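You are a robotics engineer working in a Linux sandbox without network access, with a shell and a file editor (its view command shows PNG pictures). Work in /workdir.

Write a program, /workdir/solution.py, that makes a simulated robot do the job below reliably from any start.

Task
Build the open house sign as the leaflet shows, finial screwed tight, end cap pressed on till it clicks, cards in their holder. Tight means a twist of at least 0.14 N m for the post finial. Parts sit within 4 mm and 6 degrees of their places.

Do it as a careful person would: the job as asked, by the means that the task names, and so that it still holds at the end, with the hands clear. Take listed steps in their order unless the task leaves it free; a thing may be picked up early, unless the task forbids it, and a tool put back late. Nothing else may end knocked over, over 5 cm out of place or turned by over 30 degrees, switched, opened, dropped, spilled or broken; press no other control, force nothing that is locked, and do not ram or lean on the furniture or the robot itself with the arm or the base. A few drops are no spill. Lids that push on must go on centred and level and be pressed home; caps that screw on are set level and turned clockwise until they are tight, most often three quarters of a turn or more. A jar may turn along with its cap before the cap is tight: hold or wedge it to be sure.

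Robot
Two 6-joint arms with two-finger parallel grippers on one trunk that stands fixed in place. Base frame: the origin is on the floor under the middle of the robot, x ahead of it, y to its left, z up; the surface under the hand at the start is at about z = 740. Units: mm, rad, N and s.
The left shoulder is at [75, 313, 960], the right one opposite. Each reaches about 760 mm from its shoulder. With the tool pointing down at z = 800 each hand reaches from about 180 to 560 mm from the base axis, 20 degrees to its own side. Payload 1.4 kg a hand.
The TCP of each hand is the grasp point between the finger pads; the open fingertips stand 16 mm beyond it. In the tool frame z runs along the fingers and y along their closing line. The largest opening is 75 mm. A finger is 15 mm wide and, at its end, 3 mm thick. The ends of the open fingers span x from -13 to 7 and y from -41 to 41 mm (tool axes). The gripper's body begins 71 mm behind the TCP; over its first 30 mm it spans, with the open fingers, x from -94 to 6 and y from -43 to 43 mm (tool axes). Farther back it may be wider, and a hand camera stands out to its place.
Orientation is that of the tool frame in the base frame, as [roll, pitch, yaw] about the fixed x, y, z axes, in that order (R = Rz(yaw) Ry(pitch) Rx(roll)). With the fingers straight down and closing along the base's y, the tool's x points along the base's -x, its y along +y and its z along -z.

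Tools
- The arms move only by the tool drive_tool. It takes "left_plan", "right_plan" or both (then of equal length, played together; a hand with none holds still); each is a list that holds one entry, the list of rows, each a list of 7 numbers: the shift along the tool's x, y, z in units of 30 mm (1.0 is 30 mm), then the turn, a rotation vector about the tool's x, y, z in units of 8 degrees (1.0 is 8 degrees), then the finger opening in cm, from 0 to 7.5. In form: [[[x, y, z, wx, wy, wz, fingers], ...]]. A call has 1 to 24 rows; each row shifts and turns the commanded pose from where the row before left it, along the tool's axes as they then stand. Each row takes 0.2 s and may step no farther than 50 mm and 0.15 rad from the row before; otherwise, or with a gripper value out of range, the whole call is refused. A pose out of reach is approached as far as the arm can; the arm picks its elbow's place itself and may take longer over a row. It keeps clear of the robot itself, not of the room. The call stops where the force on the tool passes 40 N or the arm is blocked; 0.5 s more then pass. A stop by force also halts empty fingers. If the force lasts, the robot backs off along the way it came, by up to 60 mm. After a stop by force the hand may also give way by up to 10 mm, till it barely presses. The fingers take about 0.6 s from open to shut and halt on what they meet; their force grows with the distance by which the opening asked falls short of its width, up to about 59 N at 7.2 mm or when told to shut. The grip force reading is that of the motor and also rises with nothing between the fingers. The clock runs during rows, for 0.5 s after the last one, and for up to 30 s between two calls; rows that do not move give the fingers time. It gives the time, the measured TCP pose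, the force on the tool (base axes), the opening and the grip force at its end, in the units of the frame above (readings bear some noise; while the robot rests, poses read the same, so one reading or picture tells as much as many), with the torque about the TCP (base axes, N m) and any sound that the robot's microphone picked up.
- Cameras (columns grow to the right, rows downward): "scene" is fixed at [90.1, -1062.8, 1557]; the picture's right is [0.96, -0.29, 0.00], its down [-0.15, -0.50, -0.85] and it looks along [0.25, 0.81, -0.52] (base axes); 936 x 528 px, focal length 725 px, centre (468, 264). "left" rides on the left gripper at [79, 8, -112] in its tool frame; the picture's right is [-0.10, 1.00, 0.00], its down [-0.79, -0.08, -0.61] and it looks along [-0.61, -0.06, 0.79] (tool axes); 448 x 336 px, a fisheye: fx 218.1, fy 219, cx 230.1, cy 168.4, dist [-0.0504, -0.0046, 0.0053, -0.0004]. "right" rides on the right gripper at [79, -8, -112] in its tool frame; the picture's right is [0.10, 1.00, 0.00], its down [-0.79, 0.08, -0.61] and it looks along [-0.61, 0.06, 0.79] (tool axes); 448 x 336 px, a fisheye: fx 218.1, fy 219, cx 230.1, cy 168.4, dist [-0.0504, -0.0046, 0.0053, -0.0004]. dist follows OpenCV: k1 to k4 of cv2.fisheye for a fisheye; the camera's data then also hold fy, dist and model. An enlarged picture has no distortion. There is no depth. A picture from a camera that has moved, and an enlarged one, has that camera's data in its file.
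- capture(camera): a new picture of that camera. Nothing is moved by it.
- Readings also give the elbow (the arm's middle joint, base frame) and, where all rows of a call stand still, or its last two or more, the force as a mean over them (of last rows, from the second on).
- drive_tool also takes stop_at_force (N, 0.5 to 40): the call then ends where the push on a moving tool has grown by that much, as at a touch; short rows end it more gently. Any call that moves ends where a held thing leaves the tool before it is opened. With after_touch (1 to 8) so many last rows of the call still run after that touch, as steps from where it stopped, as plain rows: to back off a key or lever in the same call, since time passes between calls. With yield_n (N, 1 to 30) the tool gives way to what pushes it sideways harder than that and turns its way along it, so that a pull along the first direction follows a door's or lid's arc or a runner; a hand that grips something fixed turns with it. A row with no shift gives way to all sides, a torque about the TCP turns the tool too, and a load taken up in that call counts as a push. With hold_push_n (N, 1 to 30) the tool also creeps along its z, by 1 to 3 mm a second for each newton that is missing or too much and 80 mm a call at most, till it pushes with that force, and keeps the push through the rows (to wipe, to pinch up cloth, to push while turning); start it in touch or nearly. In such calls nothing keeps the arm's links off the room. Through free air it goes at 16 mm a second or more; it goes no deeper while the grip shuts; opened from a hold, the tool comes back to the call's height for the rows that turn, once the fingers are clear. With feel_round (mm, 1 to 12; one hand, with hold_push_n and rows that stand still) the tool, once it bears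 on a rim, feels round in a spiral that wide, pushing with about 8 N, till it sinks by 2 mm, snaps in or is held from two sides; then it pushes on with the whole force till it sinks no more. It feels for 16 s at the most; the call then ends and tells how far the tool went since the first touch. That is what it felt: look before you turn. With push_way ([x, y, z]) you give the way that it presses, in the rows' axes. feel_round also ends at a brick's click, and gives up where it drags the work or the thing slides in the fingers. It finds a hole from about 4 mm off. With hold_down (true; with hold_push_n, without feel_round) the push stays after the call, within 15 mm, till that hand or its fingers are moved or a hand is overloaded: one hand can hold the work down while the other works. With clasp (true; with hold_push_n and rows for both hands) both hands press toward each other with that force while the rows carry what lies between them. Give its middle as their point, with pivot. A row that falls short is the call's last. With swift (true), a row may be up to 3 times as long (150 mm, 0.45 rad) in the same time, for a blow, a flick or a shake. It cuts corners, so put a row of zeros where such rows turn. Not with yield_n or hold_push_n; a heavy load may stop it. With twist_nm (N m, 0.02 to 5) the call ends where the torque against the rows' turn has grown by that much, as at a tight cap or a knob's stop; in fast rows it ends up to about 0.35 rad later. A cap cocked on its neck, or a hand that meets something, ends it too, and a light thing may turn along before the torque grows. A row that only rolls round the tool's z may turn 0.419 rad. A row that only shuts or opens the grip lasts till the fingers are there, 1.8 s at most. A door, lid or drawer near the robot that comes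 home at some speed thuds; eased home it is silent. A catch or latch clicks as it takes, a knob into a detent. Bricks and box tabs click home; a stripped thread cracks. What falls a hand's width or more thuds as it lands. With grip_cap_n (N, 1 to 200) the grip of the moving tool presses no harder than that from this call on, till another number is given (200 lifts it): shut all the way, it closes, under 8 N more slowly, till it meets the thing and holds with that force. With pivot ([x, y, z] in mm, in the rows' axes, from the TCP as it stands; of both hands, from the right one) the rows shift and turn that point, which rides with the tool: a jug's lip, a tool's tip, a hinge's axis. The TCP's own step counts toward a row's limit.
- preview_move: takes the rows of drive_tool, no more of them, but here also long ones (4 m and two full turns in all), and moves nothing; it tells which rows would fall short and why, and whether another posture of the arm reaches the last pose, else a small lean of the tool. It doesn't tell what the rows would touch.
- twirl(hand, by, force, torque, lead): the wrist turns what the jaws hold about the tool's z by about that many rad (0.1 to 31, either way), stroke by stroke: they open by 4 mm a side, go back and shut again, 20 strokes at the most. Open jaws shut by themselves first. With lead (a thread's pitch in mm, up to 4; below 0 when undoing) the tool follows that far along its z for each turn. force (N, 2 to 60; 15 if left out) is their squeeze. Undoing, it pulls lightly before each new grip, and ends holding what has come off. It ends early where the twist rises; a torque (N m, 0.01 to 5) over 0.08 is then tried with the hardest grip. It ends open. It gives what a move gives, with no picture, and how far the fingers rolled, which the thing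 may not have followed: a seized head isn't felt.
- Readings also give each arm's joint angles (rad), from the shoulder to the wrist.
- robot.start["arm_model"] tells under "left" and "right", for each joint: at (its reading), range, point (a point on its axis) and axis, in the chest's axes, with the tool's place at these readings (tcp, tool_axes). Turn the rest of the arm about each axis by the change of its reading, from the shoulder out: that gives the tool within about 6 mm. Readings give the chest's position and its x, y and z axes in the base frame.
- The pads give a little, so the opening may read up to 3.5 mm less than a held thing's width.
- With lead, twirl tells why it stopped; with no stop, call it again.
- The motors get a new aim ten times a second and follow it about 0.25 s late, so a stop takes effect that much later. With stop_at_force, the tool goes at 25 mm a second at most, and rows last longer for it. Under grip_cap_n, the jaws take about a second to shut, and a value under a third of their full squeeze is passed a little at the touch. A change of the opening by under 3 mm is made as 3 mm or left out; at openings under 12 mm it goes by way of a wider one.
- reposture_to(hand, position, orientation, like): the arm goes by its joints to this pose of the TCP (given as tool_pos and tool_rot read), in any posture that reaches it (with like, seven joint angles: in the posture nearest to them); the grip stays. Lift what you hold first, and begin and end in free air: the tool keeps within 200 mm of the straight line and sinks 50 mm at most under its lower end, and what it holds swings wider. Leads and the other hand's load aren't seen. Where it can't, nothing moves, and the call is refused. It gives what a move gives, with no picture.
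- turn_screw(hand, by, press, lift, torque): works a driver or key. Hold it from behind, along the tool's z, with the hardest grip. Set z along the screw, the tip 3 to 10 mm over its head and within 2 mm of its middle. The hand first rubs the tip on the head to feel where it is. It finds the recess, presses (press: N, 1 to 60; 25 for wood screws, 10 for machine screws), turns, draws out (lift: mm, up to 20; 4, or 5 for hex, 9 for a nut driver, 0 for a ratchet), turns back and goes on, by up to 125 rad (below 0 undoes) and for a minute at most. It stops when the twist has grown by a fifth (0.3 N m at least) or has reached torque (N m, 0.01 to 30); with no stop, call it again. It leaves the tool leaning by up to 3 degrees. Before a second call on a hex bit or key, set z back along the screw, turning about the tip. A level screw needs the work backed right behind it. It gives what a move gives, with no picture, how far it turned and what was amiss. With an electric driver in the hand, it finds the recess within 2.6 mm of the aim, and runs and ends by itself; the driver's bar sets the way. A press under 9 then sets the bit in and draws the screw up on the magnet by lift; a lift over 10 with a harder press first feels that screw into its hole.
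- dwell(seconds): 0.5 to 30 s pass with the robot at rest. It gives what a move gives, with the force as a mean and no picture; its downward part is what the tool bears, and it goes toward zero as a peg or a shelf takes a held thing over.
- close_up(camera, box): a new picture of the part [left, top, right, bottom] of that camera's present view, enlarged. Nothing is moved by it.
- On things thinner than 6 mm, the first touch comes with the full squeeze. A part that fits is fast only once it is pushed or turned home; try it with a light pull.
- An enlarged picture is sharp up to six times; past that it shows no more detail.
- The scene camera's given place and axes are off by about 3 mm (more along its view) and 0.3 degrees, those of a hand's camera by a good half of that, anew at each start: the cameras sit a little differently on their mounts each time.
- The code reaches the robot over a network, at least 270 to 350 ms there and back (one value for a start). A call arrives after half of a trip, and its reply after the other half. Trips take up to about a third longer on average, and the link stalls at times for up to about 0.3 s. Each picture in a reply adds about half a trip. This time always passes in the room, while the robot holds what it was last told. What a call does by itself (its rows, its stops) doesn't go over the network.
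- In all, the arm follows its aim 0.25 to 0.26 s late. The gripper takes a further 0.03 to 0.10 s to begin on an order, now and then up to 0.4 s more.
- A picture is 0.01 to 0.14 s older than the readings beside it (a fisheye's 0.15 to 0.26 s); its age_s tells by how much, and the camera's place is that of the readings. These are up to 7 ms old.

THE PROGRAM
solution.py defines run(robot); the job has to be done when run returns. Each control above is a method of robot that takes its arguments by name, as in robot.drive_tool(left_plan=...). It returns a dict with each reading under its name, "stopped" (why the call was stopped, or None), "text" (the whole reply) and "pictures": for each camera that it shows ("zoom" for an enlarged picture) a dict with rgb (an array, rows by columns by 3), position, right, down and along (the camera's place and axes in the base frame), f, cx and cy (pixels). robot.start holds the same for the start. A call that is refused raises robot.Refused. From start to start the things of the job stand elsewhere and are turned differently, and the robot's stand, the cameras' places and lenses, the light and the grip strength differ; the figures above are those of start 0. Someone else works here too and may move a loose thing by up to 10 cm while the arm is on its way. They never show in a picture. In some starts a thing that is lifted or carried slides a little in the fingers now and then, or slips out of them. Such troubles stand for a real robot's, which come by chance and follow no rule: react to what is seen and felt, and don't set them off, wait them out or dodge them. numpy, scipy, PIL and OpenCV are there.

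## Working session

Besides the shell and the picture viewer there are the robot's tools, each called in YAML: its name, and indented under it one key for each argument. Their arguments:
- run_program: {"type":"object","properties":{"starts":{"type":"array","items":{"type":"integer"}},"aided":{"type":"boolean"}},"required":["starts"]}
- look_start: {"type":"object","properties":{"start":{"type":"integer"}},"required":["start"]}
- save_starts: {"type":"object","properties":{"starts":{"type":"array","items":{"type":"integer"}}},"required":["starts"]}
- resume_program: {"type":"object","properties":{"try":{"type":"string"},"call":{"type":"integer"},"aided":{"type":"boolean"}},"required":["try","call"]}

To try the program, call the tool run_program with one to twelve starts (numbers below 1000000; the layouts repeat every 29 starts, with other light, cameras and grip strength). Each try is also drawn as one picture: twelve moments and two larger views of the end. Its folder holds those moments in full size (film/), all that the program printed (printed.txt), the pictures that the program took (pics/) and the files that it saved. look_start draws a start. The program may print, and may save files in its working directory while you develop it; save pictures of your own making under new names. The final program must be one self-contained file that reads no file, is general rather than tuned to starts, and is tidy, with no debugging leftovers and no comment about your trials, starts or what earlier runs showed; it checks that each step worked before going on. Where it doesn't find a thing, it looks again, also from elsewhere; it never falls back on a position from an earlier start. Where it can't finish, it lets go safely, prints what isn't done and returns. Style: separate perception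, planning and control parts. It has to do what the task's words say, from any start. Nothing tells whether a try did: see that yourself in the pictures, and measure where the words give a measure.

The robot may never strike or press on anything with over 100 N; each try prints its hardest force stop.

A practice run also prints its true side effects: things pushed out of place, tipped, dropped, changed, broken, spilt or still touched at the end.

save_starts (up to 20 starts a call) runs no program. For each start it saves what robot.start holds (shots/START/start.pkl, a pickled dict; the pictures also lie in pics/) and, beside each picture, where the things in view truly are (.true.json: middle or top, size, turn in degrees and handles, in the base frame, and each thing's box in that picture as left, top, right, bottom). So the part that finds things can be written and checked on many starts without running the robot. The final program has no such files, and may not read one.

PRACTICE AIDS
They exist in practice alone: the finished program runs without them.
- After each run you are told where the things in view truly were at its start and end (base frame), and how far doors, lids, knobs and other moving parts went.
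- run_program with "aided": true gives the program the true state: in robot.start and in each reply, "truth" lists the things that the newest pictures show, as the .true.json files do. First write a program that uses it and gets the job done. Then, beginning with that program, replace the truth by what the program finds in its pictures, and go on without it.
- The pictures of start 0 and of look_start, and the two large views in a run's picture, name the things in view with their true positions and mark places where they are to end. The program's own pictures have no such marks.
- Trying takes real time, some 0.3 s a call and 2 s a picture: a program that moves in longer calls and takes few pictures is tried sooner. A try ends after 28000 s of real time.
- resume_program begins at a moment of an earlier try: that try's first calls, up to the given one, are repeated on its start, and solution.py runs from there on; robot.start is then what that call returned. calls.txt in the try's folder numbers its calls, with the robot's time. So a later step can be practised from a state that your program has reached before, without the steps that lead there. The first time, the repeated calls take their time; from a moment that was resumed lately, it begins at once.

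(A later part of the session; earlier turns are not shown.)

```bash
cd /workdir && cat src/50_space.py src/38_eyes.py; sed -n 296,316p src/70_job.py
```

```text
# ======================================================================================
# Planning: free space
# ======================================================================================

AMPLE = 25.0  # clearances are not measured beyond this


def make_hand_skin():
    """Points on the hand, how each moves with the opening, and how far each is from the fingertips."""
    def from_tip(points):
        return norm(points - FINGERTIP * Z)

    skins = [(shape.skin(lambda p: min(3 + 0.17 * from_tip(p), 13 if p[2] > -72 else 40)), side)
             for side, shape in [*FINGERS.items(), (0, PALM), (0, CAMERA_BOOM)]]
    points = np.vstack([skin for skin, _ in skins])
    return points, np.vstack([np.tile(side * Y / 2, (len(skin), 1)) for skin, side in skins]), from_tip(points)


HAND_SKIN, HAND_SLIDE, HAND_LEVERS = make_hand_skin()
LIMB_SKINS = {link: shape.skin(lambda p: 55) for link, shape in LIMBS.items()}
LIMB_SKINS[1] = LIMB_SKINS[1][LIMB_SKINS[1][:, 2] > 150]


@functools.cache
def part_skin(name):
    return PARTS[name].shape.skin(lambda p: 12)


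class Space:
    """Things to keep clear of, as (shape, pose). Clearances are given for whole stacks of poses."""

    def __init__(self, things):
        self.things = [(shape, inv(frame).astype(np.float32)) for shape, frame in things]

    def clearance(self, frames, skin, margins=0.0):
        least, margins = np.full(len(frames), AMPLE), np.broadcast_to(margins, len(skin))
        middle = (skin.min(0) + skin.max(0)) / 2
        radius = (norm(skin - middle) + margins).max()
        frames, skin = frames.astype(np.float32), skin.astype(np.float32)
        for shape, back in self.things:
            local = back @ frames
            outside = np.abs(apply(local, [middle])[:, 0] - shape.middle) - (shape.high - shape.middle)
            near = np.flatnonzero((norm(np.maximum(outside, 0)) < radius + least) & (least > -AMPLE))
            if len(near):
                points = local[near, :3, :3] @ skin.T + local[near, :3, 3:]
                outside = np.maximum(points - shape.high[:, None], shape.low[:, None] - points).max(1)
                which, point = np.nonzero(outside - margins < least[near, None])
                if len(which):
                    np.minimum.at(least, near[which], shape.distance(points[which, :, point]) - margins[point])
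        return least

    def of_hand(self, tools, gap, sway=0.04):
        """The clearance of a hand that may be turned by an angle about its fingertips."""
        return self.clearance(tools, HAND_SKIN + gap * HAND_SLIDE, sway * HAND_LEVERS)

    def of_limbs(self, frames):
        return np.min([self.clearance(frames[link], skin, 8.0) for link, skin in LIMB_SKINS.items()], 0)

    def of_arm(self, arm, q, gap, load=None):
        """The clearance of a whole arm, also from itself; a load is (part, pose in the tool's frame)."""
        frames = arm.frames(q)
        found, outermost = [self.of_limbs(frames), self.of_hand(frames[-1], gap)], HAND_SKIN[HAND_SKIN[:, 0] > 60]
        if load:
            carried = apply(load[1], part_skin(load[0]))
            found, outermost = found + [self.clearance(frames[-1], carried)], np.vstack([outermost, carried])
        found += [Space([(LIMBS[k], pose())]).clearance(inv(frames[k]) @ frames[-1], outermost) for k in (1, 2)]
        return np.min(found, 0)


# ======================================================================================
# Perception: taking pictures and following parts in them
# ======================================================================================

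class Eyes:
    WELL_SEEN, RECOGNISED, SEEN = 0.55, 0.46, 0.36  # merits of a sighting

    def __init__(self, robot, belief):
        self.robot, self.belief = robot, belief
        self.lenses = {camera: Picture(robot.start["pictures"][camera]) for camera in (*SIDES, "scene")}
        self.tones = {camera: [lens.table_tone] for camera, lens in self.lenses.items()}

    def view_of(self, camera, picture):
        back = inv(self.belief[f"{camera} camera"])
        robot = [(shape, back @ frame) for side in SIDES for shape, frame in self.belief.bodies(side, side != camera)]
        return View(picture, f"{camera} camera", robot)

    def overview(self, camera):
        """A whole picture that shows much of the table, from which the camera's colour cast is learnt."""
        picture = Picture(self.robot.capture(camera=camera)["pictures"][camera])
        self.tones[camera].append(picture.table_tone)
        return self.view_of(camera, picture)

    def whole(self, camera):
        data = self.robot.capture(camera=camera)["pictures"][camera]
        return self.view_of(camera, Picture(data, np.median(self.tones[camera], 0)))

    def close(self, camera, centre, radius):
        """A list with an enlarged view of a ball in the room; it is empty if the camera looks elsewhere."""
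        lens, seen = self.lenses[camera], apply(inv(self.belief[f"{camera} camera"]), centre)
        if seen[2] < 20 or not lens.shows(lens.project(seen)):
            return []
        widest = (lens.size if lens.bulge is None else lens.size[[1, 1]]) / 2 - 0.01
        half = widest * np.clip(radius / norm(seen) * lens.focal[1] / widest[1], 1 / 6, 0.7)
        middle = np.clip(lens.project(seen), half + 0.005, lens.size - half - 0.005)
        data = self.robot.close_up(camera=camera, box=np.r_[middle - half, middle + half].tolist())["pictures"]["zoom"]
        return [self.view_of(camera, Picture(data, np.median(self.tones[camera], 0)))]

    def in_sight(self, camera, spots, *left_out):
        """The share of spots that nothing hides from a camera."""
        view = self.view_of(camera, self.lenses[camera])
        seen = apply(inv(self.belief[view.camera]), spots)
        free = cast(view.things(self.belief, self.belief.poses(), *left_out), unit(seen))[0] > norm(seen)
        return np.mean(free & view.picture.shows(view.picture.project(seen)) & (seen[:, 2] > 0))

    def best_fit(self, views, names, doubts):
        """Fits parts to views, allowing the first of them ever more of a move."""
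        best = None
        for doubt in doubts:
            trial = self.belief.corrected()
            trial.loosen(names[0], doubt)
            sighting = fit(trial, views, names)
            if best is None or sighting.merit > best.merit + 0.04 + 6 / max(sighting.expected, 1):
                best = sighting
            if best.merit > self.WELL_SEEN or not best.merit:
                break
        trace_fit(self.belief, best, views, names)
        return best

    def recalibrated(self, sighting, views, names):
        """A sighting, or a better one in which the flaws of an arm whose camera disagrees are found anew."""
        for side in SIDES:
            if sighting.found < 0.62 and sighting.expected > 150 and any(view.camera == f"{side} camera" for view in views):
                trial = sighting.belief.corrected()
                trial.doubt_arm(side, 0.6)
                other = fit(trial, views, names)
                if other.expected > 150 and other.found > max(sighting.found + 0.04, 0.42):
                    trace("RECAL", side, sighting.expected, sighting.found, other.found, difference(other.belief[side], sighting.belief[side]) / (1, 1, 1, DEG, DEG, DEG))
                    sighting = other
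        return sighting

    def follow(self, views, names, doubts):
        """Corrects the belief by a sighting of parts. False if they aren't where they were, None if they are hidden."""
        best = self.best_fit(views, names, doubts)
        if best.merit > self.SEEN:
            self.belief.adopt(best.belief)
        return bool(best.merit > self.SEEN) if best.merit else None

    def close_ups(self, name, at, count=2):
        """Enlarged views of a part at a pose, from the cameras that see it best."""
        shape, skin = PARTS[name].shape, apply(at, part_skin(name))
        middle = apply(at, shape.middle)
        merits = {camera: self.in_sight(camera, skin, name) - norm(self.belief[f"{camera} camera"][:3, 3] - middle) / 5000
                  for camera in self.lenses}
        return [view for camera in sorted(merits, key=merits.get)[-count:] if merits[camera] > 0.1
                for view in self.close(camera, middle, shape.radius + 25)]

    def try_guess(self, name, guess, views, raised):
        """The best sighting of a part near a guessed pose, which may be the wrong way round."""
        part, sightings = PARTS[name], []
        views = views if name == "leaflet" else self.close_ups(name, guess)
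        on_axis = abs(guess[2, 2]) > 0.99
        count = 1 if on_axis and (part.symmetry > 1 or part.footing) else 8 if part.round else 2
        tilt = 14 if raised else 2 if part.footing or (part.round and not on_axis) else 0.02 if name == "base" else 0.2
        for k in range(count):
            trial, at = self.belief.corrected(), turned(guess, 2 * np.pi * k / count * Z, apply(guess, part.shape.middle))
            trial.put(name, at, on_table(at, 3 + part.shape.radius / 25, min(400 / part.shape.radius, 12), tilt, part.shape.middle))
            for other, slot in RACK_SLOTS.items() if name == "rack" else ():
                if other not in self.belief.slots:
                    trial.put(other, slot, spread((1, 0.5, 0.2), (2, 0.2, 0.5)), name)
            sightings.append(fit(trial, views, [name]))
        best = max(sightings, key=lambda each: each.merit)
        if name in MARKS and best.merit > self.SEEN:
            best = self.right_way_round(name, best.belief, views)
        trace_fit(best.belief, best, views, [name])
        return best

    def right_way_round(self, name, belief, views):
        """The best sighting among poses with the same outline. A part that is new hasn't been turned over."""
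        options, at = [], belief[name]
        for twin in twins_of(name):
            if name in self.belief.slots or (at @ twin)[2, :3] @ at[2, :3] > 0.9:
                trial = belief.corrected()
                trial.put(name, at @ twin, on_table(at @ twin, 1.5, 0.7, 1, PARTS[name].shape.middle))
                sighting = fit(trial, views, [name])
                bonus = 0.15 * mark_evidence(sighting.belief, views, name) + 0.04 * alike(twin, pose(), 1, 1)
                options.append((sighting.found + bonus, sighting))
        trace("twins", name, [f"{100 * each.found:.0f}{100 * (score - each.found):+.0f}" for score, each in options])
        return max(options, key=lambda option: option[0])[1]

    def guesses(self, name, scan, raised):
        """The poses at which a part is to be tried: where it may have stayed, and where a scan suggests."""
        belief, part = self.belief, PARTS[name]
        rests = part.rests if name in belief.slots else part.rests[:1]
        rated = sorted((guess for rest in rests for guess in scan.guesses(name, rest, raised, 4)), key=lambda guess: -guess[0])
        guesses = [at for merit, at in rated[:6] if merit > max(0.12, 0.6 * rated[0][0])]
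        if raised:
            supports = Space([(PARTS[other].shape, belief[other]) for other in ("base", "rack") if other in belief.local])
            return [at for at in guesses if supports.clearance(at[None], part_skin(name))[0] < 3]
        if name in RACK_SLOTS and "rack" in belief.local:
            guesses.insert(len(rests) - 1, belief["rack"] @ RACK_SLOTS[name])
        return guesses

    def find(self, name, overviews, missed=False):
        """Looks for a part where it last was, then wherever whole pictures suggest. True if it is found.

        One that is missed may also lie on the base or the rack, or lean against them.
        """
        belief, part = self.belief, PARTS[name]
        least, best = self.RECOGNISED if part.host else self.SEEN, Sighting(belief)
        if name in belief.local:
            best = self.best_fit(overviews + self.close_ups(name, belief[name]), [name], [on_table(belief[name], 1, 1)])
        for raised in (0, 14) if missed and part.host and name in belief.slots else (0,):
            if best.merit > (self.WELL_SEEN if missed else least):
                break
            scan = Scan(belief, overviews, {other: at for other, at in belief.poses().items() if not belief.hangs_on(other, name)})
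            for count, guess in enumerate(self.guesses(name, scan, raised), 1):
                best = max(best, self.try_guess(name, guess, overviews, raised), key=lambda each: each.merit)
                if best.merit > self.WELL_SEEN and (name not in belief.slots or count >= len(part.rests)):
                    break
            trace("FIND", name, raised, best.merit, name in best.belief.local and off_truth(name, best.belief[name]))
        if best.merit > least:
            belief.adopt(best.belief)
            for other in RACK_SLOTS:
                if belief.hangs_on(other, "rack"):
                    belief.hang(other, None)
        return best.merit > least


def on_table(frame, mm, degrees, tilt=0.0, pivot=(0, 0, 0)):
    """The doubt of a pose that may slide on the table and turn about one of its points."""
    lever = adjoint(pose(pivot))
    return lever @ in_own_axes(frame, spread((mm, mm, tilt / 3), (tilt, tilt, degrees))) @ lever.T


        belief, hands = self.belief, self.hands
        move = plan_slide(belief.arms, belief.poses(), goal)
        if not np.isfinite(move.cost) or in_way_of_base(belief.poses(), goal):
            raise Trouble("the base can't be drawn closer")
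        side = move.side
        self.park(OTHER[side])
        self.hold_post(move)
        start, hold = belief["base"], belief.relative(side, "base")[0]
        asked = now = start
        for share in (1, 0.7, 0.7, 0.7):
            asked, before = nudged(asked, share * difference(goal, now)), asked
            track = np.array([between(before, asked, k / 12) for k in range(1, 13)])
            hands.drive({side: hands.joints_for(side, track @ hold) + hands.droop[side]}, pace=0.12)
            now = nudged(start, difference(belief[side] @ inv(hold), start) * (1, 1, 0, 0, 0, 1))
            trace("slide", difference(goal, belief[side] @ inv(hold)) / (1, 1, 1, DEG, DEG, DEG), hands.reply[f"{side}_contact_force"])
            if alike(goal, now, 4, 1.5):
                break
        belief.put("base", now, on_table(now, 4, 2))
        hands.relax(side)
        self.let_go(side)
        self.survey([])
```

```bash
cd /workdir && cat exp/cp.py exp/t7.py; cat exp/t26.py | head -20; cat tr.sh ms.sh go.sh; ls runs/040; ls runs/040/* | head -40
```

```text
import sys,pickle,glob,re,os; sys.path.insert(0,'/workdir')
import solution as S
from solution import *
class R0:
    class Refused(Exception): pass
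def load(run,call):
    return restore(Worker,R0(),f'/workdir/runs/{run}/cp_{call}.pkl')
import json
from PIL import Image
def pic(run,call):
    calls=[int(l.split()[0]) for l in open(f'/workdir/runs/{run}/calls.txt') if 'capture' in l or 'close_up' in l]
    fs=sorted(glob.glob(f'/workdir/runs/{run}/pics/*.png'),key=lambda f:int(os.path.basename(f).split('_')[0]))
    f=fs[len(fs)-len(calls)+calls.index(call)]
    return {**json.load(open(f[:-3]+'json')),'rgb':np.array(Image.open(f).convert('RGB'))}
def show(B,views,names,out='/workdir/v/a.png',sc=.6):
    cv2.imwrite(out,cv2.resize(np.hstack([overlay(B,v,names) for v in views])[...,::-1],None,fx=sc,fy=sc,interpolation=cv2.INTER_AREA))
def views_at(w,run,call,cams):
    return [w.eyes.view_of(c,Picture(pic(run,call+k),np.median(w.eyes.tones[c],0))) for k,c in enumerate(cams)]
import sys,pickle,time; sys.path.insert(0,'/workdir')
import solution as S
from solution import *
S.trace=print
def tb(k,i=1): return pickle.load(open(f'/workdir/runs/mock{k}/tb{i}.pkl','rb'))
COL=np.array([(255,255,255)]*12); 
for p,c in ((GREEN,(90,130,95)),(WHITE,(240,240,240)),(BROWN,(110,65,45)),(TAN,(210,165,105)),(BRASS,(220,190,60)),(TEAL,(30,110,130)),(RED,(200,40,40)),(BLACK,(50,50,55)),(LABEL,(230,210,150)),(ANY,(130,130,150))): COL[p]=c
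def draw(things,eye,at,f=520,n=380):
    a=unit(np.subtract(at,eye)); r=unit(np.cross(a,Z+.01*X)); F=pose(eye,np.c_[r,np.cross(a,r),a])
    u=np.arange(n)-n/2; R=unit(np.stack([*np.meshgrid(u,u),np.full((n,n),f)],-1)).reshape(-1,3)
    d,p=cast([(s,inv(F)@T) for s,T in things],R); d=np.minimum(d,5e3).reshape(n,n); im=COL[p].reshape(n,n,3).astype(float)
    P=(R*d.reshape(-1,1)).reshape(n,n,3); N=unit(np.cross(np.gradient(P,axis=0),np.gradient(P,axis=1)))
    return (im*(.45+.55*np.abs(N@unit((.3,.5,.8))))[...,None]).astype('u1')
def scene(B,extra=[],arms=SIDES): return surroundings(B.poses())+[b for h in arms for b in B.bodies(h)]+extra
def save(ims,c=4):
    ims=ims+[ims[0]*0]*(-len(ims)%c if len(ims)>c else 0); cv2.imwrite('/workdir/v/a.png',np.vstack([np.hstack(ims[i:i+c]) for i in range(0,len(ims),c)])[...,::-1])
from cp import *
from t7 import draw,scene,save
S.trace=lambda *a:None
def cps(run): return [(int(l.split()[0]),l.split(None,3)[3].strip()) for l in open(f'/workdir/runs/{run}/trace.txt') if ' checkpoint ' in l]
if __name__=='__main__':
    c=cps('040_start1')
    for k,t in c[:1]+c[-1:]: b=load('040_start1',k).belief['base']; print(t,b[:2,3],np.arctan2(b[1,0],b[0,0])/DEG)
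    for name in ('finial','cap','peg'):
      for d in sorted(glob.glob('/workdir/runs/039*')+glob.glob('/workdir/runs/040*')):
        run=os.path.basename(d); L=open(d+'/trace.txt').read().split('\n')
        for i,l in enumerate(L):
            if l.endswith(f'checkpoint {name} take'):
                B=load(run,l.split()[0]).belief; h=np.array(L[i-1].split('[')[1][:-1].split(),float); g=[m for m in L[i-6:i] if ' gap ' in m][-1].split()[3:]
                plan=inv(screw(h*(1,1,1,DEG,DEG,DEG)))@B.local[name]; mid=[p[0] for p in PARTS[name].pinches if p[2]==float(g[1])][name=='peg']
                print(name[0],'%.0f:%.1f/%.0f'%(apply(plan,mid)[2],float(g[0])-float(g[1]),norm(h[3:])),end=' | ')
      print()
    print(cps('040_start7')[-2:],cps('040_start5')[-2:],len(HAND_SKIN))
#!/bin/bash
# tr.sh run [pattern]   (exact run name, else prefix; env F first field, W width, T tail, A/B = awk from/to patterns)
p=/workdir/runs/${1%/}; if [ -d $p ]; then ds=$p; else ds=$(ls -dv $p*); fi
for d in $ds; do [ "$ds" != $p ] && echo "== ${d##*_}"
awk -v a="${A:-.}" -v b="${B:-^$}" '$0~a{f=1} f{print} f&&$0~b{exit}' $d/trace.txt | grep -E "${2:-.}" | cut -d' ' -f${F:-3}- | sed -E 's/([0-9]\.[0-9])[0-9]/\1/g; s/ +/ /g; s/\[ /[/g; s/ \]/]/g; s/-?\b0\.0?([] ])/0\1/g' | cut -c1-${W:-150} | tail -${T:-1000}; done 2>&1 | head -${H:-120}
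#!/bin/bash
# ms.sh prefix: one line per try with its troubles
for d in $(ls -dv /workdir/runs/$1*); do echo "${d##*/} $(tail -1 $d/trace.txt | cut -d' ' -f2) $(grep -c PLACED $d/trace.txt) $(grep -E 'END|TROUBLE' $d/trace.txt | cut -d' ' -f3- | sed -E 's/TROUBLE (the )?//; s/no way is found to bring the (.*) to its place/NOWAY \1/; s/a move was stopped.*(left the tool).*/DROP/; s/a move was stopped.*(limit).*/FORCE/' | uniq -c | sed -E 's/^ *1 //; s/^ *//' | tr '\n' '|' | cut -c1-${W:-230})"; done
#!/bin/bash
# go.sh [checkpoint] [todo...]
cd /workdir; cp=${1:-}; shift
{ [ -n "$cp" ] && [ "$cp" != - ] && echo "CP='/workdir/runs/$cp.pkl'" || echo "CP=None"; [ -n "$1" ] && echo "TODO='$*'.split()" || echo "TODO=STEPS"; } > exp/cfg.py
./mk.sh exp/cfg.py exp/r1.pyls: cannot access 'runs/040': No such file or directory
ls: cannot access 'runs/040/*': No such file or directory
```

```bash
cd /workdir && ls runs/040_start7 | head -30 | tr '\n' ' '; ls runs/040_start7/film; A='MOVE finial' H=50 F=1 W=190 ./tr.sh 040_start7
```

```text
calls.txt cp_145.pkl cp_166.pkl cp_169.pkl cp_207.pkl cp_222.pkl cp_224.pkl cp_268.pkl cp_282.pkl cp_284.pkl cp_317.pkl cp_348.pkl cp_362.pkl cp_384.pkl cp_386.pkl cp_49.pkl cp_498.pkl cp_514.pkl cp_517.pkl cp_568.pkl cp_574.pkl cp_589.pkl cp_612.pkl cp_614.pkl cp_649.pkl cp_65.pkl cp_655.pkl cp_671.pkl cp_685.pkl cp_702.pkl 00_0s.png
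01_50s.png
02_88s.png
03_173s.png
04_248s.png
05_387s.png
06_535s.png
07_771s.png
08_906s.png
09_1088s.png
10_1208s.png
11_1369s.png
655 1391s MOVE finial take right 14.1 
658 1397s fit#224 base++++++ n26 f92 w50 moved 1.9mm 0.1deg
658 1397s fit#225 finial n161 f59 w48 moved 1.7mm 0.1deg
659 1398s steer -30.0 [-1.6 -0.6 -0.4] [-0.1 0.2 0.1]
660 1398s steer -16 [1.1 0.4 1.9] [0 -0.1 0.2]
661 1399s steer -6 [-1.6 -0.4 -0.7] [-0.1 0.4 0.3]
663 1400s fit#226 base++++++ n21 f87 w50 moved 1.9mm 0.1deg
663 1400s fit#227 finial n163 f73 w48 moved 1.7mm 0.3deg
664 1401s steer 0 [-1.0 -1.6 -0.4] [-0.2 0.2 0.1]
665 1402s steer 0 [-0.5 -1.3 -0.7] [-0.2 0.2 0.1]
666 1403s steer 0 [1.0 -0.9 -0.2] [-0.1 0 0.1]
667 1404s gap 29.1 32
671 1410s fit#228 base++++++ n92 f51 w29 moved 0.3mm 0.1deg
671 1410s fit#229 finial n175 f80 w45 moved 0.6mm 0.7deg
671 1410s held [1.3 -0.2 -0.4 0.1 0.6 0.2]
671 1410s checkpoint finial take
671 1412s MOVE finial set down right 10.9 
676 1431s fit#230 base++++++ n313 f64 w51 moved 2.1mm 0.3deg
676 1431s fit#231 finial n201 f78 w46 moved 0.2mm 0.4deg
677 1434s steer -16 [-1.2 0.3 0.3] [0 0.2 0]
678 1435s steer -9 [-0.5 1.0 0.4] [0 0.1 0]
679 1437s steer -4 [0.6 1.0 0.2] [0.2 0 -0.1]
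680 1439s press 1 1.5 0 -> 1.2 [-0.5 -0.4 0] [0 0.2 -0.1] [-3.1, -4.3, 4.6]
685 1444s fit#232 base++++++ n221 f41 w30 moved 1.6mm 0.4deg
685 1445s fit#233 finial n181 f78 w50 moved 1.9mm 1.5deg
685 1445s checkpoint finial set down
685 1445s MOVE finial take left 3.8 
689 1451s fit#234 base++++++ n192 f58 w38 moved 2.0mm 0.2deg
689 1451s fit#235 finial n180 f70 w49 moved 1.5mm 0.5deg
690 1452s steer -30.0 [-1.3 2.1 -0.3] [0.3 0 0]
691 1453s steer -30.0 [1.7 -1.5 0.7] [0 -0.3 0]
692 1453s steer -16 [1.5 0.3 0.2] [0.2 -0.3 0.1]
693 1454s steer -6 [0.1 0.4 0] [0.4 -0.3 0]
695 1455s fit#236 base++++++ n185 f56 w38 moved 1.4mm 0.2deg
695 1455s fit#237 finial n192 f72 w49 moved 1.3mm 0.4deg
696 1456s steer 0 [0.8 1.0 -0.3] [0.2 -0.2 0.2]
697 1457s steer 0 [0.4 -1.5 0.3] [0 -0.3 0]
698 1458s steer 0 [0.4 -1.5 0.3] [0 -0.3 0]
699 1459s gap 28.8 32
702 1463s fit#238 base++++++ n227 f55 w42 moved 1.0mm 0.2deg
702 1463s fit#239 finial n198 f27 w16 moved 15.9mm 8.3deg
702 1463s held [16.0 -0.7 -1.5 0.9 8.4 1.3]
702 1463s checkpoint finial take
702 1463s MOVE finial place left 4.0 
704 1476s checkpoint finial lined up
709 1483s fit#240 base++++++ n1283 f63 w53 moved 0.9mm 0.2deg
709 1483s fit#241 finial n381 f62 w50 moved 20.9mm 38.6deg
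709 1483s seen -1.5 [-3.5 2.0 0] [38.5 2.1 -1.9]
709 1483s TROUBLE the finial has turned too far in the hand
717 1497s fit#242 base++++++ n1449 f67 w63 moved 1.3mm 0.2deg
```

```bash
cd /workdir && A='turned too far' H=60 F=1 W=190 ./tr.sh 040_start7 'MOVE|LAG|TROUBLE|steer|checkp|FIND|press'; ls runs/040_start7/*.png runs/040_start7/*.jpg | head -5; tail -30 runs/040_start7/printed.txt | cut -c1-200
```

```text
709 1483s TROUBLE the finial has turned too far in the hand
730 1518s MOVE finial set down left 10.8 
737 1535s steer -16 [-0.2 0 0] [-0.2 0.4 0.4]
738 1536s steer -9 [0.3 -0.5 0.5] [-0.2 0.3 0.4]
739 1537s steer -4 [-0.8 -0.7 0.4] [-0.2 0.2 0.2]
740 1539s press 1 1.5 0 -> 0.5 [-0.3 -0.2 0] [-0.2 0.1 0.2] [1.7, 1.5, 6.0]
745 1543s checkpoint finial set down
745 1544s MOVE finial take left 3.9 
749 1547s steer -30.0 [-0.3 0.6 -0.1] [0.2 -0.1 0.3]
750 1548s steer -16 [-0.5 1.4 -0.4] [0.4 0.1 0.2]
751 1548s LAG [5.5 1.9 -7.4 0.2 -0.9 -0.2] [-0.6 0.3 0.7 0.4 0.3 -1.0] [-0.2, 1.0, 6.3]
751 1548s steer -6 [-5.1 -3.1 6.3] [-0.2 0.9 -0.1]
754 1550s LAG [13.3 7.4 -9.1 2.3 -3.8 -0.3] [-0.6 0.4 0.7 0.4 0.2 -1.0] [1.6, 0.5, 13.7]
755 1551s TROUBLE the left hand met something
777 1577s MOVE finial take left 4.0 
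783 1585s steer -30.0 [0.7 2.1 2.1] [0.3 -0.3 0.3]
784 1586s steer -30.0 [0.8 0.9 0.3] [0.3 -0.3 0.1]
785 1587s steer -16 [-1.5 0.8 -0.2] [0.4 -0.2 0.3]
786 1587s LAG [4.5 1.1 -6.9 0.5 -0.6 -0.5] [-0.6 0.3 0.7 0.4 0.3 -1.0] [0.5, 0.0, 6.2]
786 1587s steer -6 [-4.7 -3.2 4.3] [-0.5 0.6 0]
789 1589s LAG [8.8 3.5 -14.4 0.6 -1.0 -0.2] [-0.6 0.3 0.7 0.4 0.3 -1.0] [2.0, 0.4, 5.1]
790 1590s TROUBLE the left hand met something
791 1591s LAG [5.2 3.1 -11.6 0.5 -0.3 0.6] [-0.7 0.2 0.6 0.6 0.3 -1.1] [2.2, -0.1, -2.0]
814 1616s MOVE finial take left 4.0 
820 1624s steer -30.0 [1.0 1.1 -1.1] [0.3 -0.2 0.2]
821 1624s steer -16 [0 1.6 -0.8] [0.4 -0.1 0.2]
822 1625s steer -6 [-3.9 -2.0 2.9] [-0.3 0.8 -0.1]
825 1627s LAG [7.1 2.3 -10.3 0.5 -1.2 -0.1] [-0.6 0.3 0.7 0.4 0.3 -1.0] [0.2, 0.9, 5.3]
826 1628s TROUBLE the left hand met something
827 1629s LAG [5.6 2.3 -6.8 0.4 -0.6 0.7] [-0.7 0.2 0.6 0.6 0.3 -1.1] [0.3, 0.7, -2.0]
827 1629s LAG [5.6 2.3 -6.8 0.4 -0.6 0.7] [-0.7 0.2 0.6 0.6 0.3 -1.1] [0.3, 0.7, -2.0]
848 1650s MOVE finial take left 4.1 
851 1655s LAG [2.6 -4.1 -6.4 -0.8 -0.2 1.0] [-0.7 0.2 0.6 0.5 0.3 -1.1] [1.3, -2.1, -0.1]
851 1655s LAG [2.6 -4.1 -6.4 -0.8 -0.2 1.0] [-0.7 0.2 0.6 0.5 0.3 -1.1] [1.3, -2.1, -0.1]
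854 1657s steer -30.0 [-3.4 1.7 2.5] [0.4 0.4 0.4]
855 1658s steer -30.0 [-1.4 0.9 -0.1] [0.3 0.2 0.3]
856 1659s steer -16 [-0.7 0.3 1.9] [0.4 0.1 0.2]
857 1659s LAG [5.7 0.5 -5.2 0.2 -0.9 -0.3] [-0.6 0.3 0.7 0.4 0.3 -1.0] [0.7, -0.2, 4.9]
857 1659s steer -6 [-2.6 -2.2 1.6] [-0.2 0.9 0]
860 1661s LAG [12.9 5.0 -6.0 2.1 -3.2 -0.6] [-0.6 0.4 0.7 0.4 0.2 -1.0] [2.6, 1.2, 12.5]
861 1662s TROUBLE the left hand met something
862 1662s LAG [-1.2 0.5 31.6 2.9 -3.4 0.2] [-0.6 0.4 0.7 0.4 0.2 -1.0] [5.4, 0.4, 9.7]
885 1689s MOVE finial take left 4.1 
891 1697s steer -30.0 [0.4 2.2 -1.7] [0.4 -0.2 0.5]
892 1698s steer -16 [-0.2 0 0.2] [0.4 -0.3 0.4]
893 1699s steer -6 [-4.1 -3.1 2.3] [-0.5 1.0 0.2]
896 1701s LAG [10.7 5.9 -3.2 2.2 -3.3 -0.9] [-0.6 0.4 0.7 0.4 0.2 -1.0] [1.3, 0.3, 10.8]
897 1701s TROUBLE the left hand met something
919 1724s MOVE finial take left 4.1 
925 1732s steer -30.0 [-0.1 0.8 1.2] [0 -0.3 0.3]
926 1733s steer -16 [-0.1 0.7 0] [0.3 -0.1 0.2]
927 1733s steer -6 [-4.2 -3.1 3.0] [-0.5 0.8 -0.2]
930 1735s LAG [8.2 4.1 -12.3 0.7 -1.1 0.1] [-0.6 0.3 0.7 0.4 0.3 -1.0] [0.9, -0.3, 6.1]
931 1736s TROUBLE the left hand met something
932 1736s LAG [6.2 4.1 -8.2 0.5 -0.7 0.8] [-0.7 0.2 0.6 0.6 0.3 -1.1] [1.5, 0.5, -2.0]
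943 1748s LAG [-6.0 -4.3 0 -0.6 0.6 -0.8] [0.3 -0.3 0 1.3 0 0] [-0.1, -0.1, -2.4]
943 1748s LAG [-6.0 -4.3 0 -0.6 0.6 -0.8] [0.3 -0.3 0 1.3 0 0] [-0.1, -0.1, -2.4]
runs/040_start7/f004.jpg
runs/040_start7/f005.jpg
runs/040_start7/f006.jpg
runs/040_start7/f007.jpg
runs/040_start7/f008.jpg
At the post: a move was stopped: stopped in row 8 (left hand): the held thing left the tool; the commanded pose is now the measured one.
At the finial: the finial has turned too far in the hand.
At the finial: the left hand met something.
At the finial: the left hand met something.
At the finial: the left hand met something.
At the finial: the left hand met something.
At the finial: the left hand met something.
At the finial: the left hand met something.
```

```bash
cd /workdir && ls runs/040_start7 | grep -v -E 'cp_|^f[0-9]' ; grep -E '^ *(75[0-5]) ' runs/040_start7/calls.txt | cut -c1-400; cat dev.py | head -80
```

```text
calls.txt
film
film.png
pics
printed.txt
solution.py
trace.txt
750 1074.5 s drive_tool
751 1076.0 s drive_tool
752 1076.3 s capture
753 1076.8 s close_up
754 1078.5 s drive_tool
755 1080.0 s drive_tool
# ---- development only
import pickle, time, os, traceback
np.set_printoptions(precision=2, suppress=True, linewidth=200)
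LIMIT = 4200
DEV = dict(log=None, n=0, calls=0, pics=0, t0=time.time(), truth={}, robot=None)
def trace(*a):
    if DEV['log'] is None: DEV['log'] = open('trace.txt', 'w')
    print('%d %.0fs' % (DEV['calls'], time.time() - DEV['t0']), *[round(float(x), 2) if isinstance(x, (float, np.floating)) else x for x in a], file=DEV['log'], flush=True)
def overlay(belief, view, names):
    im = np.ascontiguousarray(view.picture.rgb.astype('u1')); poses = belief.poses()
    for n in names:
        p = Probes(view.picture, PARTS[n].shape, belief.relative(n, view.camera)[0], view.things(belief, poses, n), spread(0, 0), 260)
        if p.count:
            for u, v in zip(p.pixels, Match([p], [np.eye(6)]).pull(np.zeros(p.count))[0]):
                cv2.circle(im, tuple(int(x) for x in u * 16), 10, (0, 255, 0) if v > .35 else (255, 0, 255), -1, cv2.LINE_AA, 4)
    if im.shape[1] > 448: im = cv2.resize(im[:, 204:732], (448, 448), interpolation=cv2.INTER_AREA)
    return np.pad(im, ((0, 448 - len(im)), (0, 0), (0, 0)))
def trace_fit(belief, s, views, names):
    if not views or DEV.get('quiet'): return
    DEV['n'] += 1; n = names[0]; c = views[0].camera; m = PARTS[n].shape.middle
    a, b = belief.relative(n, c)[0], s.belief.relative(n, c)[0]
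    trace('fit#%d' % DEV['n'], n + '+' * (len(names) - 1), 'n%d f%d w%d moved %.1fmm %.1fdeg' % (s.expected, 100 * s.found, 100 * s.weakest, norm(apply(a, m) - apply(b, m)), norm(difference(a, b)[3:]) / DEG))
    if n != 'base' or s.found < .45 or DEV.get('all'):
        show = set(names) | {k for k in s.belief.poses() if k == 'base' or s.belief.parent[k] in PARTS}
        cv2.imwrite('f%03d.jpg' % DEV['n'], np.hstack([overlay(s.belief, v, show) for v in views])[..., ::-1])
def checkpoint(w, tag):
    keep = {k: v for k, v in vars(w).items() if k not in ('belief', 'eyes', 'hands', 'last_hold')}
    b = dict(vars(w.belief)); b['arms'] = {s: a.flaws for s, a in b['arms'].items()}
    pickle.dump((keep, b, w.eyes.tones, {k: getattr(w.hands, k) for k in ('aim', 'opening', 'droop')}, {**DEV['start']}), open('cp_%d.pkl' % DEV['calls'], 'wb'))
    trace('checkpoint', tag)
def restore(cls, robot, path):
    keep, b, tones, h, start = pickle.load(open(path, 'rb')); robot.start = DEV['start'] = start
    w = cls(robot); vars(w).update(keep); w.eyes.tones = tones; vars(w.hands).update(h)
    for s, f in b.pop('arms').items(): w.belief.arms[s].flaws = f
    vars(w.belief).update(b); DEV['calls'] = int(path.split('_')[-1][:-4]); return w
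NAMES = {'sign base': 'base', 'sign parts rack': 'rack', 'sign post': 'post', 'sign arm': 'arm', 'brass locking peg': 'peg', 'hanging sign panel': 'panel', 'rider strip': 'rider', 'card holder': 'holder', 'sales card pack': 'cards', 'arm end cap': 'cap', 'post finial': 'finial', 'sign leaflet': 'leaflet'}
def true_pose(t):
    n = NAMES[t['name']]; T = pose(np.r_[t['centre'][:2], 0], rot(Z * t['yaw'] * DEG)) @ resting(n, PARTS[n].rests[0])
    if n in ('panel', 'rider'): T[2, 3] = t['foot_top_z'][0]
    return T
def off_truth(n, at):
    if n not in DEV['truth']: return ''
    T = true_pose(DEV['truth'][n]); m = PARTS[n].shape.middle
    return 'off %.0fmm %.0fdeg' % (norm(apply(at, m) - DEV['truth'][n]['centre']), min(norm(difference(at @ u, T)[3:]) for u in PARTS[n].turns) / DEG)
def sign_truth():
    t = DEV['truth']; out = []
    if 'base' not in t: return ''
    x = rot(Z * t['base']['yaw'] * DEG)[:, 0]
    for a, b, d in (('post', 'base', -85), ('arm', 'post', 84), ('panel', 'arm', 16.5), ('rider', 'arm', 16.5)):
        if a in t and b in t and norm(np.subtract(t[a]['centre'], t[b]['centre'])[:2] - d * x[:2]) < 60: out.append('%s%+.1f' % (a[:2], np.subtract(t[a]['centre'], t[b]['centre']) @ x - d) + ('z%d' % t[a]['centre'][2] if a == 'rider' else ''))
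    return 'true ' + ' '.join(out)
class Spy:
    def __init__(s, robot): s.r = robot; s.start = DEV['start'] = robot.start; s.Refused = robot.Refused; s.note(robot.start)
    def note(s, r):
        for t in r.get('truth', []):
            if t['name'] in NAMES: DEV['truth'][NAMES[t['name']]] = t
    def __getattr__(s, name):
        def f(**k):
            if time.time() - DEV['t0'] > LIMIT: raise SystemExit('time limit')
            try: r = getattr(s.r, name)(**k)
            except s.Refused as e: trace('REFUSED', name, e); raise
            DEV['calls'] += 1; s.note(r)
            if 'chest axes' in r['text']:
                extra = r['text'].split('chest axes')[-1].split('\n')[1:]
                if extra: trace('TEXT', name, ' | '.join(extra)[:330])
            return r
        return f
```

```bash
cd /workdir && cat exp/r1.py | head -60; grep -h TEXT runs/040*/trace.txt | cut -d' ' -f4- | cut -c1-110 | sed -E 's/[0-9.]+/N/g' | sort | uniq -c | sort -rn | head; cat src/52_path.py
```

```text
def begin(robot):
    w=Worker(Spy(robot))
    for h in SIDES: w.hands.renew_aim(h)
    for h in SIDES: w.park(h)
    w.survey(SOUGHT,3)
    return w
def layout(robot):
    import json,glob
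    for k in range(29):
        for f in glob.glob(f'/workdir/shots/{k}/pics/*scene.true.json'):
            d=json.load(open(f)); d=d if isinstance(d,list) else d['things']
            if sum(t['centre']==u['centre'] for t in d for u in robot.start.get('truth',[]) if t['name']==u['name'] and t['name'] in NAMES)>5: return k
def drop_test(w,names):
    """Drops parts on purpose, to see whether they are found and taken again."""
    B=w.belief; rnd=np.random.default_rng(DEV['layout'])
    for n in names:
        def drop(n):
            while not B.parent[n]: w.make_move(n,functools.partial(w.routes,n))
            h=B.parent[n]
            for _ in range(300):
                spot=apply(B['base'],(rnd.uniform(-20,130),rnd.uniform(-110,-30),rnd.uniform(70,110)+(n=='panel')*40))
                T=turned(B[n],rnd.normal(size=3)*.5); T=shifted(T,spot-apply(T,PARTS[n].shape.middle))
                q,room=B.arms[h].solve(T@inv(B.local[n]))
                if room>.1 and Space(w.obstacles(h)).of_arm(B.arms[h],q[None],WIDEST,B.load(h))[0]>8: break
            w.travel(h,q); trace('DROP',n); w.hands.grip(h,60); B.forget(n)
        def fetch(n):
            trace('FOUND',n,B[n][2],DEV['truth'][n]['foot_top_z'])
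            while not B.parent[n]: w.make_move(n,functools.partial(w.routes,n))
            w.lay_down(B.parent[n])
        w.attempt(drop,n); trace('FETCHED',n,w.attempt(fetch,n) or w.attempt(fetch,n))
def run(robot):
    k=DEV['layout']=layout(robot); todo=TODO if ':' not in ' '.join(TODO) else STEPS
    for t in ' '.join(TODO).split('/'):
        if ':' in t and str(k) in t.split(':')[0].split(): todo=t.split(':')[1].split()
    try:
        if todo[0]=='drop': return drop_test(begin(robot),todo[1:])
        w=restore(Worker,Spy(robot),CP) if CP else Worker(Spy(robot))
        DEV['todo']=todo; w.build(); w.stand_down()
        w.eyes.whole('scene'); trace('END undone',[n for n in todo if not w.is_done(n)],sign_truth())
    except (Trouble,SystemExit) as e: trace('END',repr(e)); print(repr(e))
    except Exception as e: trace('END CRASH',repr(e),[(f.name,f.lineno) for f in traceback.extract_tb(e.__traceback__)[::-1][:6]])
     13 drive_tool stopped in row N (left hand): the torque grew by the amount asked; the commanded pose is now the m
      6 drive_tool heard: snap
      5 drive_tool stopped in row N (left hand): the torque grew by the amount asked; the commanded pose is now the me
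      3 drive_tool stopped in row N (left hand): the held thing left the tool; the commanded pose is now the measured 
      3 drive_tool heard: thud
      2 drive_tool stopped in row N (right hand): the held thing left the tool; the commanded pose is now the measured
# ======================================================================================
# Planning: paths and viewpoints
# ======================================================================================

MIRRORS = {"left": np.ones(6), "right": np.array([-1, 1, 1, 1, -1, -1])}
PARKED = {side: mirror * (0.35, -0.35, -0.1, 1.35, 0, 0) for side, mirror in MIRRORS.items()}
LOOKOUTS = {side: mirror * [(-0.15, 0.6, -0.35, 1.5, 0.55, 1.65), (-1.0, 0.55, -0.4, 1.2, 0.55, 1.9),
                            (-0.7, -0.05, 0.2, 1.35, 0.2, -0.6)] for side, mirror in MIRRORS.items()}
JOINT_LEVERS = np.array([450, 450, 380, 250, 190, 110])  # about how far the hand goes for a radian of each joint
CLUTTER = Space([(TABLE[0], pose(70 * Z))])              # loose things may have been moved anywhere below this


def joint_line(start, end, step):
    return np.linspace(start, end, int(norm((end - start) * JOINT_LEVERS) / step) + 2)


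def escapes(arm, q, random):
    """Postures that lie on straight ways up and back from a given one."""
    tool = arm.tool(q)
    ways = unit(random.uniform(0.2, 1, (24, 2)) @ [Z, -tool[:3, 2]] + random.normal(0, (1, 1, 0.2), (24, 3)))
    found, room = arm.solve(shifted(tool, np.vstack([step * ways for step in (25, 60, 120, 200)])))
    return found[room > 0.03]


def cheapest_chain(nodes, free):
    """The shortest chain from the first posture to the second whose links are all free, or None."""
    spans = norm((nodes[:, None] - nodes) * JOINT_LEVERS)
    lengths, tried = np.full(spans.shape, np.inf), np.eye(len(nodes), dtype=bool)
    is_sound = functools.cache(lambda a, b: free(joint_line(nodes[a], nodes[b], 8)).all())
    for end in (1, 0) * 4:
        reached = np.isfinite(dijkstra(lengths, indices=end))
        outer = np.flatnonzero(~reached)
        inner = np.where(reached & ~tried, spans, np.inf)[outer].argmin(1)
        outer, inner = (each[~tried[outer, inner]] for each in (outer, inner))
        tried[outer, inner] = tried[inner, outer] = True
        for share in (0.5, 0.1, 0.25, 0.75, 0.04, 0.9, 0.17, 0.37, 0.62):
            keep = free(nodes[inner] + share * (nodes[outer] - nodes[inner]))
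            outer, inner = outer[keep], inner[keep]
        lengths[outer, inner] = lengths[inner, outer] = spans[outer, inner] + 20
        while (before := dijkstra(lengths, indices=1, return_predecessors=True)[1])[0] >= 0:
            chain = [0]
            while chain[-1] != 1 and is_sound(chain[-1], before[chain[-1]]):
                chain.append(before[chain[-1]])
            if chain[-1] == 1:
                return list(nodes[cut_short(chain, is_sound)[1:]])
            lengths[chain[-1], before[chain[-1]]] = lengths[before[chain[-1]], chain[-1]] = np.inf
    return None


def cut_short(chain, is_sound):
    far = max((k for k in range(1, len(chain)) if is_sound(chain[0], chain[k])), default=0)
    return chain[:1] + (cut_short(chain[far:], is_sound) if far else [])


def find_path(arm, space, gap, load, start, goal):
    """Joint waypoints that keep well clear of everything, except close to both ends; None if there are none.

    A load is not swung out wide of the ground between the ends, so that it stays over the table.
    """
    def clearances(q):
        return np.stack([each.of_arm(arm, q, gap, load) for each in (space, CLUTTER)], 1)

    def free(q, care):
        places = arm.tool(q)[:, :3, 3]
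        away = norm(places[:, None] - end_places)
        needed = np.minimum((end_clearances - (5 - 4 * care, 6) + care * away[..., None] * (0.1, 0.2)).min(1), (5 + 9 * care, 0))
        wide = (places - np.clip(places, np.minimum(end_places.min(0), 380), end_places.max(0)))[:, :2]
        return (clearances(q) >= needed).all(1) & (care * norm(wide) * bool(load) < 60)

    ends, random = np.array([start, goal]), np.random.default_rng(0)
    end_clearances, end_places = clearances(ends), arm.tool(ends)[:, :3, 3]
    if free(joint_line(start, goal, 8), 1).all():
        return [goal]
    for count, care in ((120, 1), (200, 0.6), (400, 0.2)):
        shares = np.clip(random.uniform(-0.4, 1.4, (count, 1)), 0, 1)
        scales = random.choice((0.08, 0.2, 0.5), (count, 1))
        nodes = start + shares * (goal - start) + scales * random.normal((0, -0.9, -0.4, 0, 0, 0), 0.7, (count, 6))
        nodes = np.vstack([np.clip(nodes, arm.low + 0.05, arm.high - 0.05), *(escapes(arm, end, random) for end in ends)])
        if chain := cheapest_chain(np.vstack([ends, nodes[free(nodes, care)]]), functools.partial(free, care=care)):
            return chain
    return None


def gazes(mount, eyes, targets, rolls):
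    """Tool poses that put a hand's camera at eyes and show targets in the half of its picture free of fingers."""
    ahead = unit(np.asarray(targets, float) - eyes)
    sideways = unit(np.cross(ahead, -X - Z))
    axes = np.stack([np.cross(sideways, ahead), sideways, ahead], -1) @ axis_turns(2, rolls) @ rot(Y * 14 * DEG)
    return pose(eyes, axes) @ pose(-mount[:3, 3])


def viewpoints(belief, side, spots, hiding, keep_off, liking, reach=(170, 330)):
    """Joint angles, best first, from which a hand's camera sees spots.

    hiding may hide the spots, keep_off must not be touched, liking rates unit directions toward the camera.
    """
    arm, random, centre = belief.arms[side], np.random.default_rng(1), spots.mean(0)
    ways = unit(random.normal(size=(6000, 3)))
    distances = reach[0] + (reach[1] - reach[0]) * random.exponential(0.6, len(ways))
    eyes = centre + ways * distances[:, None]
    q, room = arm.solve(gazes(belief.local[f"{side} camera"], eyes, centre, random.uniform(-2.2, 2.2, len(ways))))
    q, ways, distances, eyes = (values[room > 0.08] for values in (q, ways, distances, eyes))
    seen = np.mean([cast([(shape, shifted(frame, -spot)) for shape, frame in hiding], unit(eyes - spot))[0] > distances
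                    for spot in spots], 0)
    merit = 4 * seen + liking(ways) - distances / 220 - norm((q - belief.q[side]) * JOINT_LEVERS) / 2500
    q = q[np.argsort(-merit)[:300]]
    return q[(Space(keep_off).of_arm(arm, q, WIDEST) >= AMPLE - 3) & (CLUTTER.of_arm(arm, q, WIDEST) > 0)]
```

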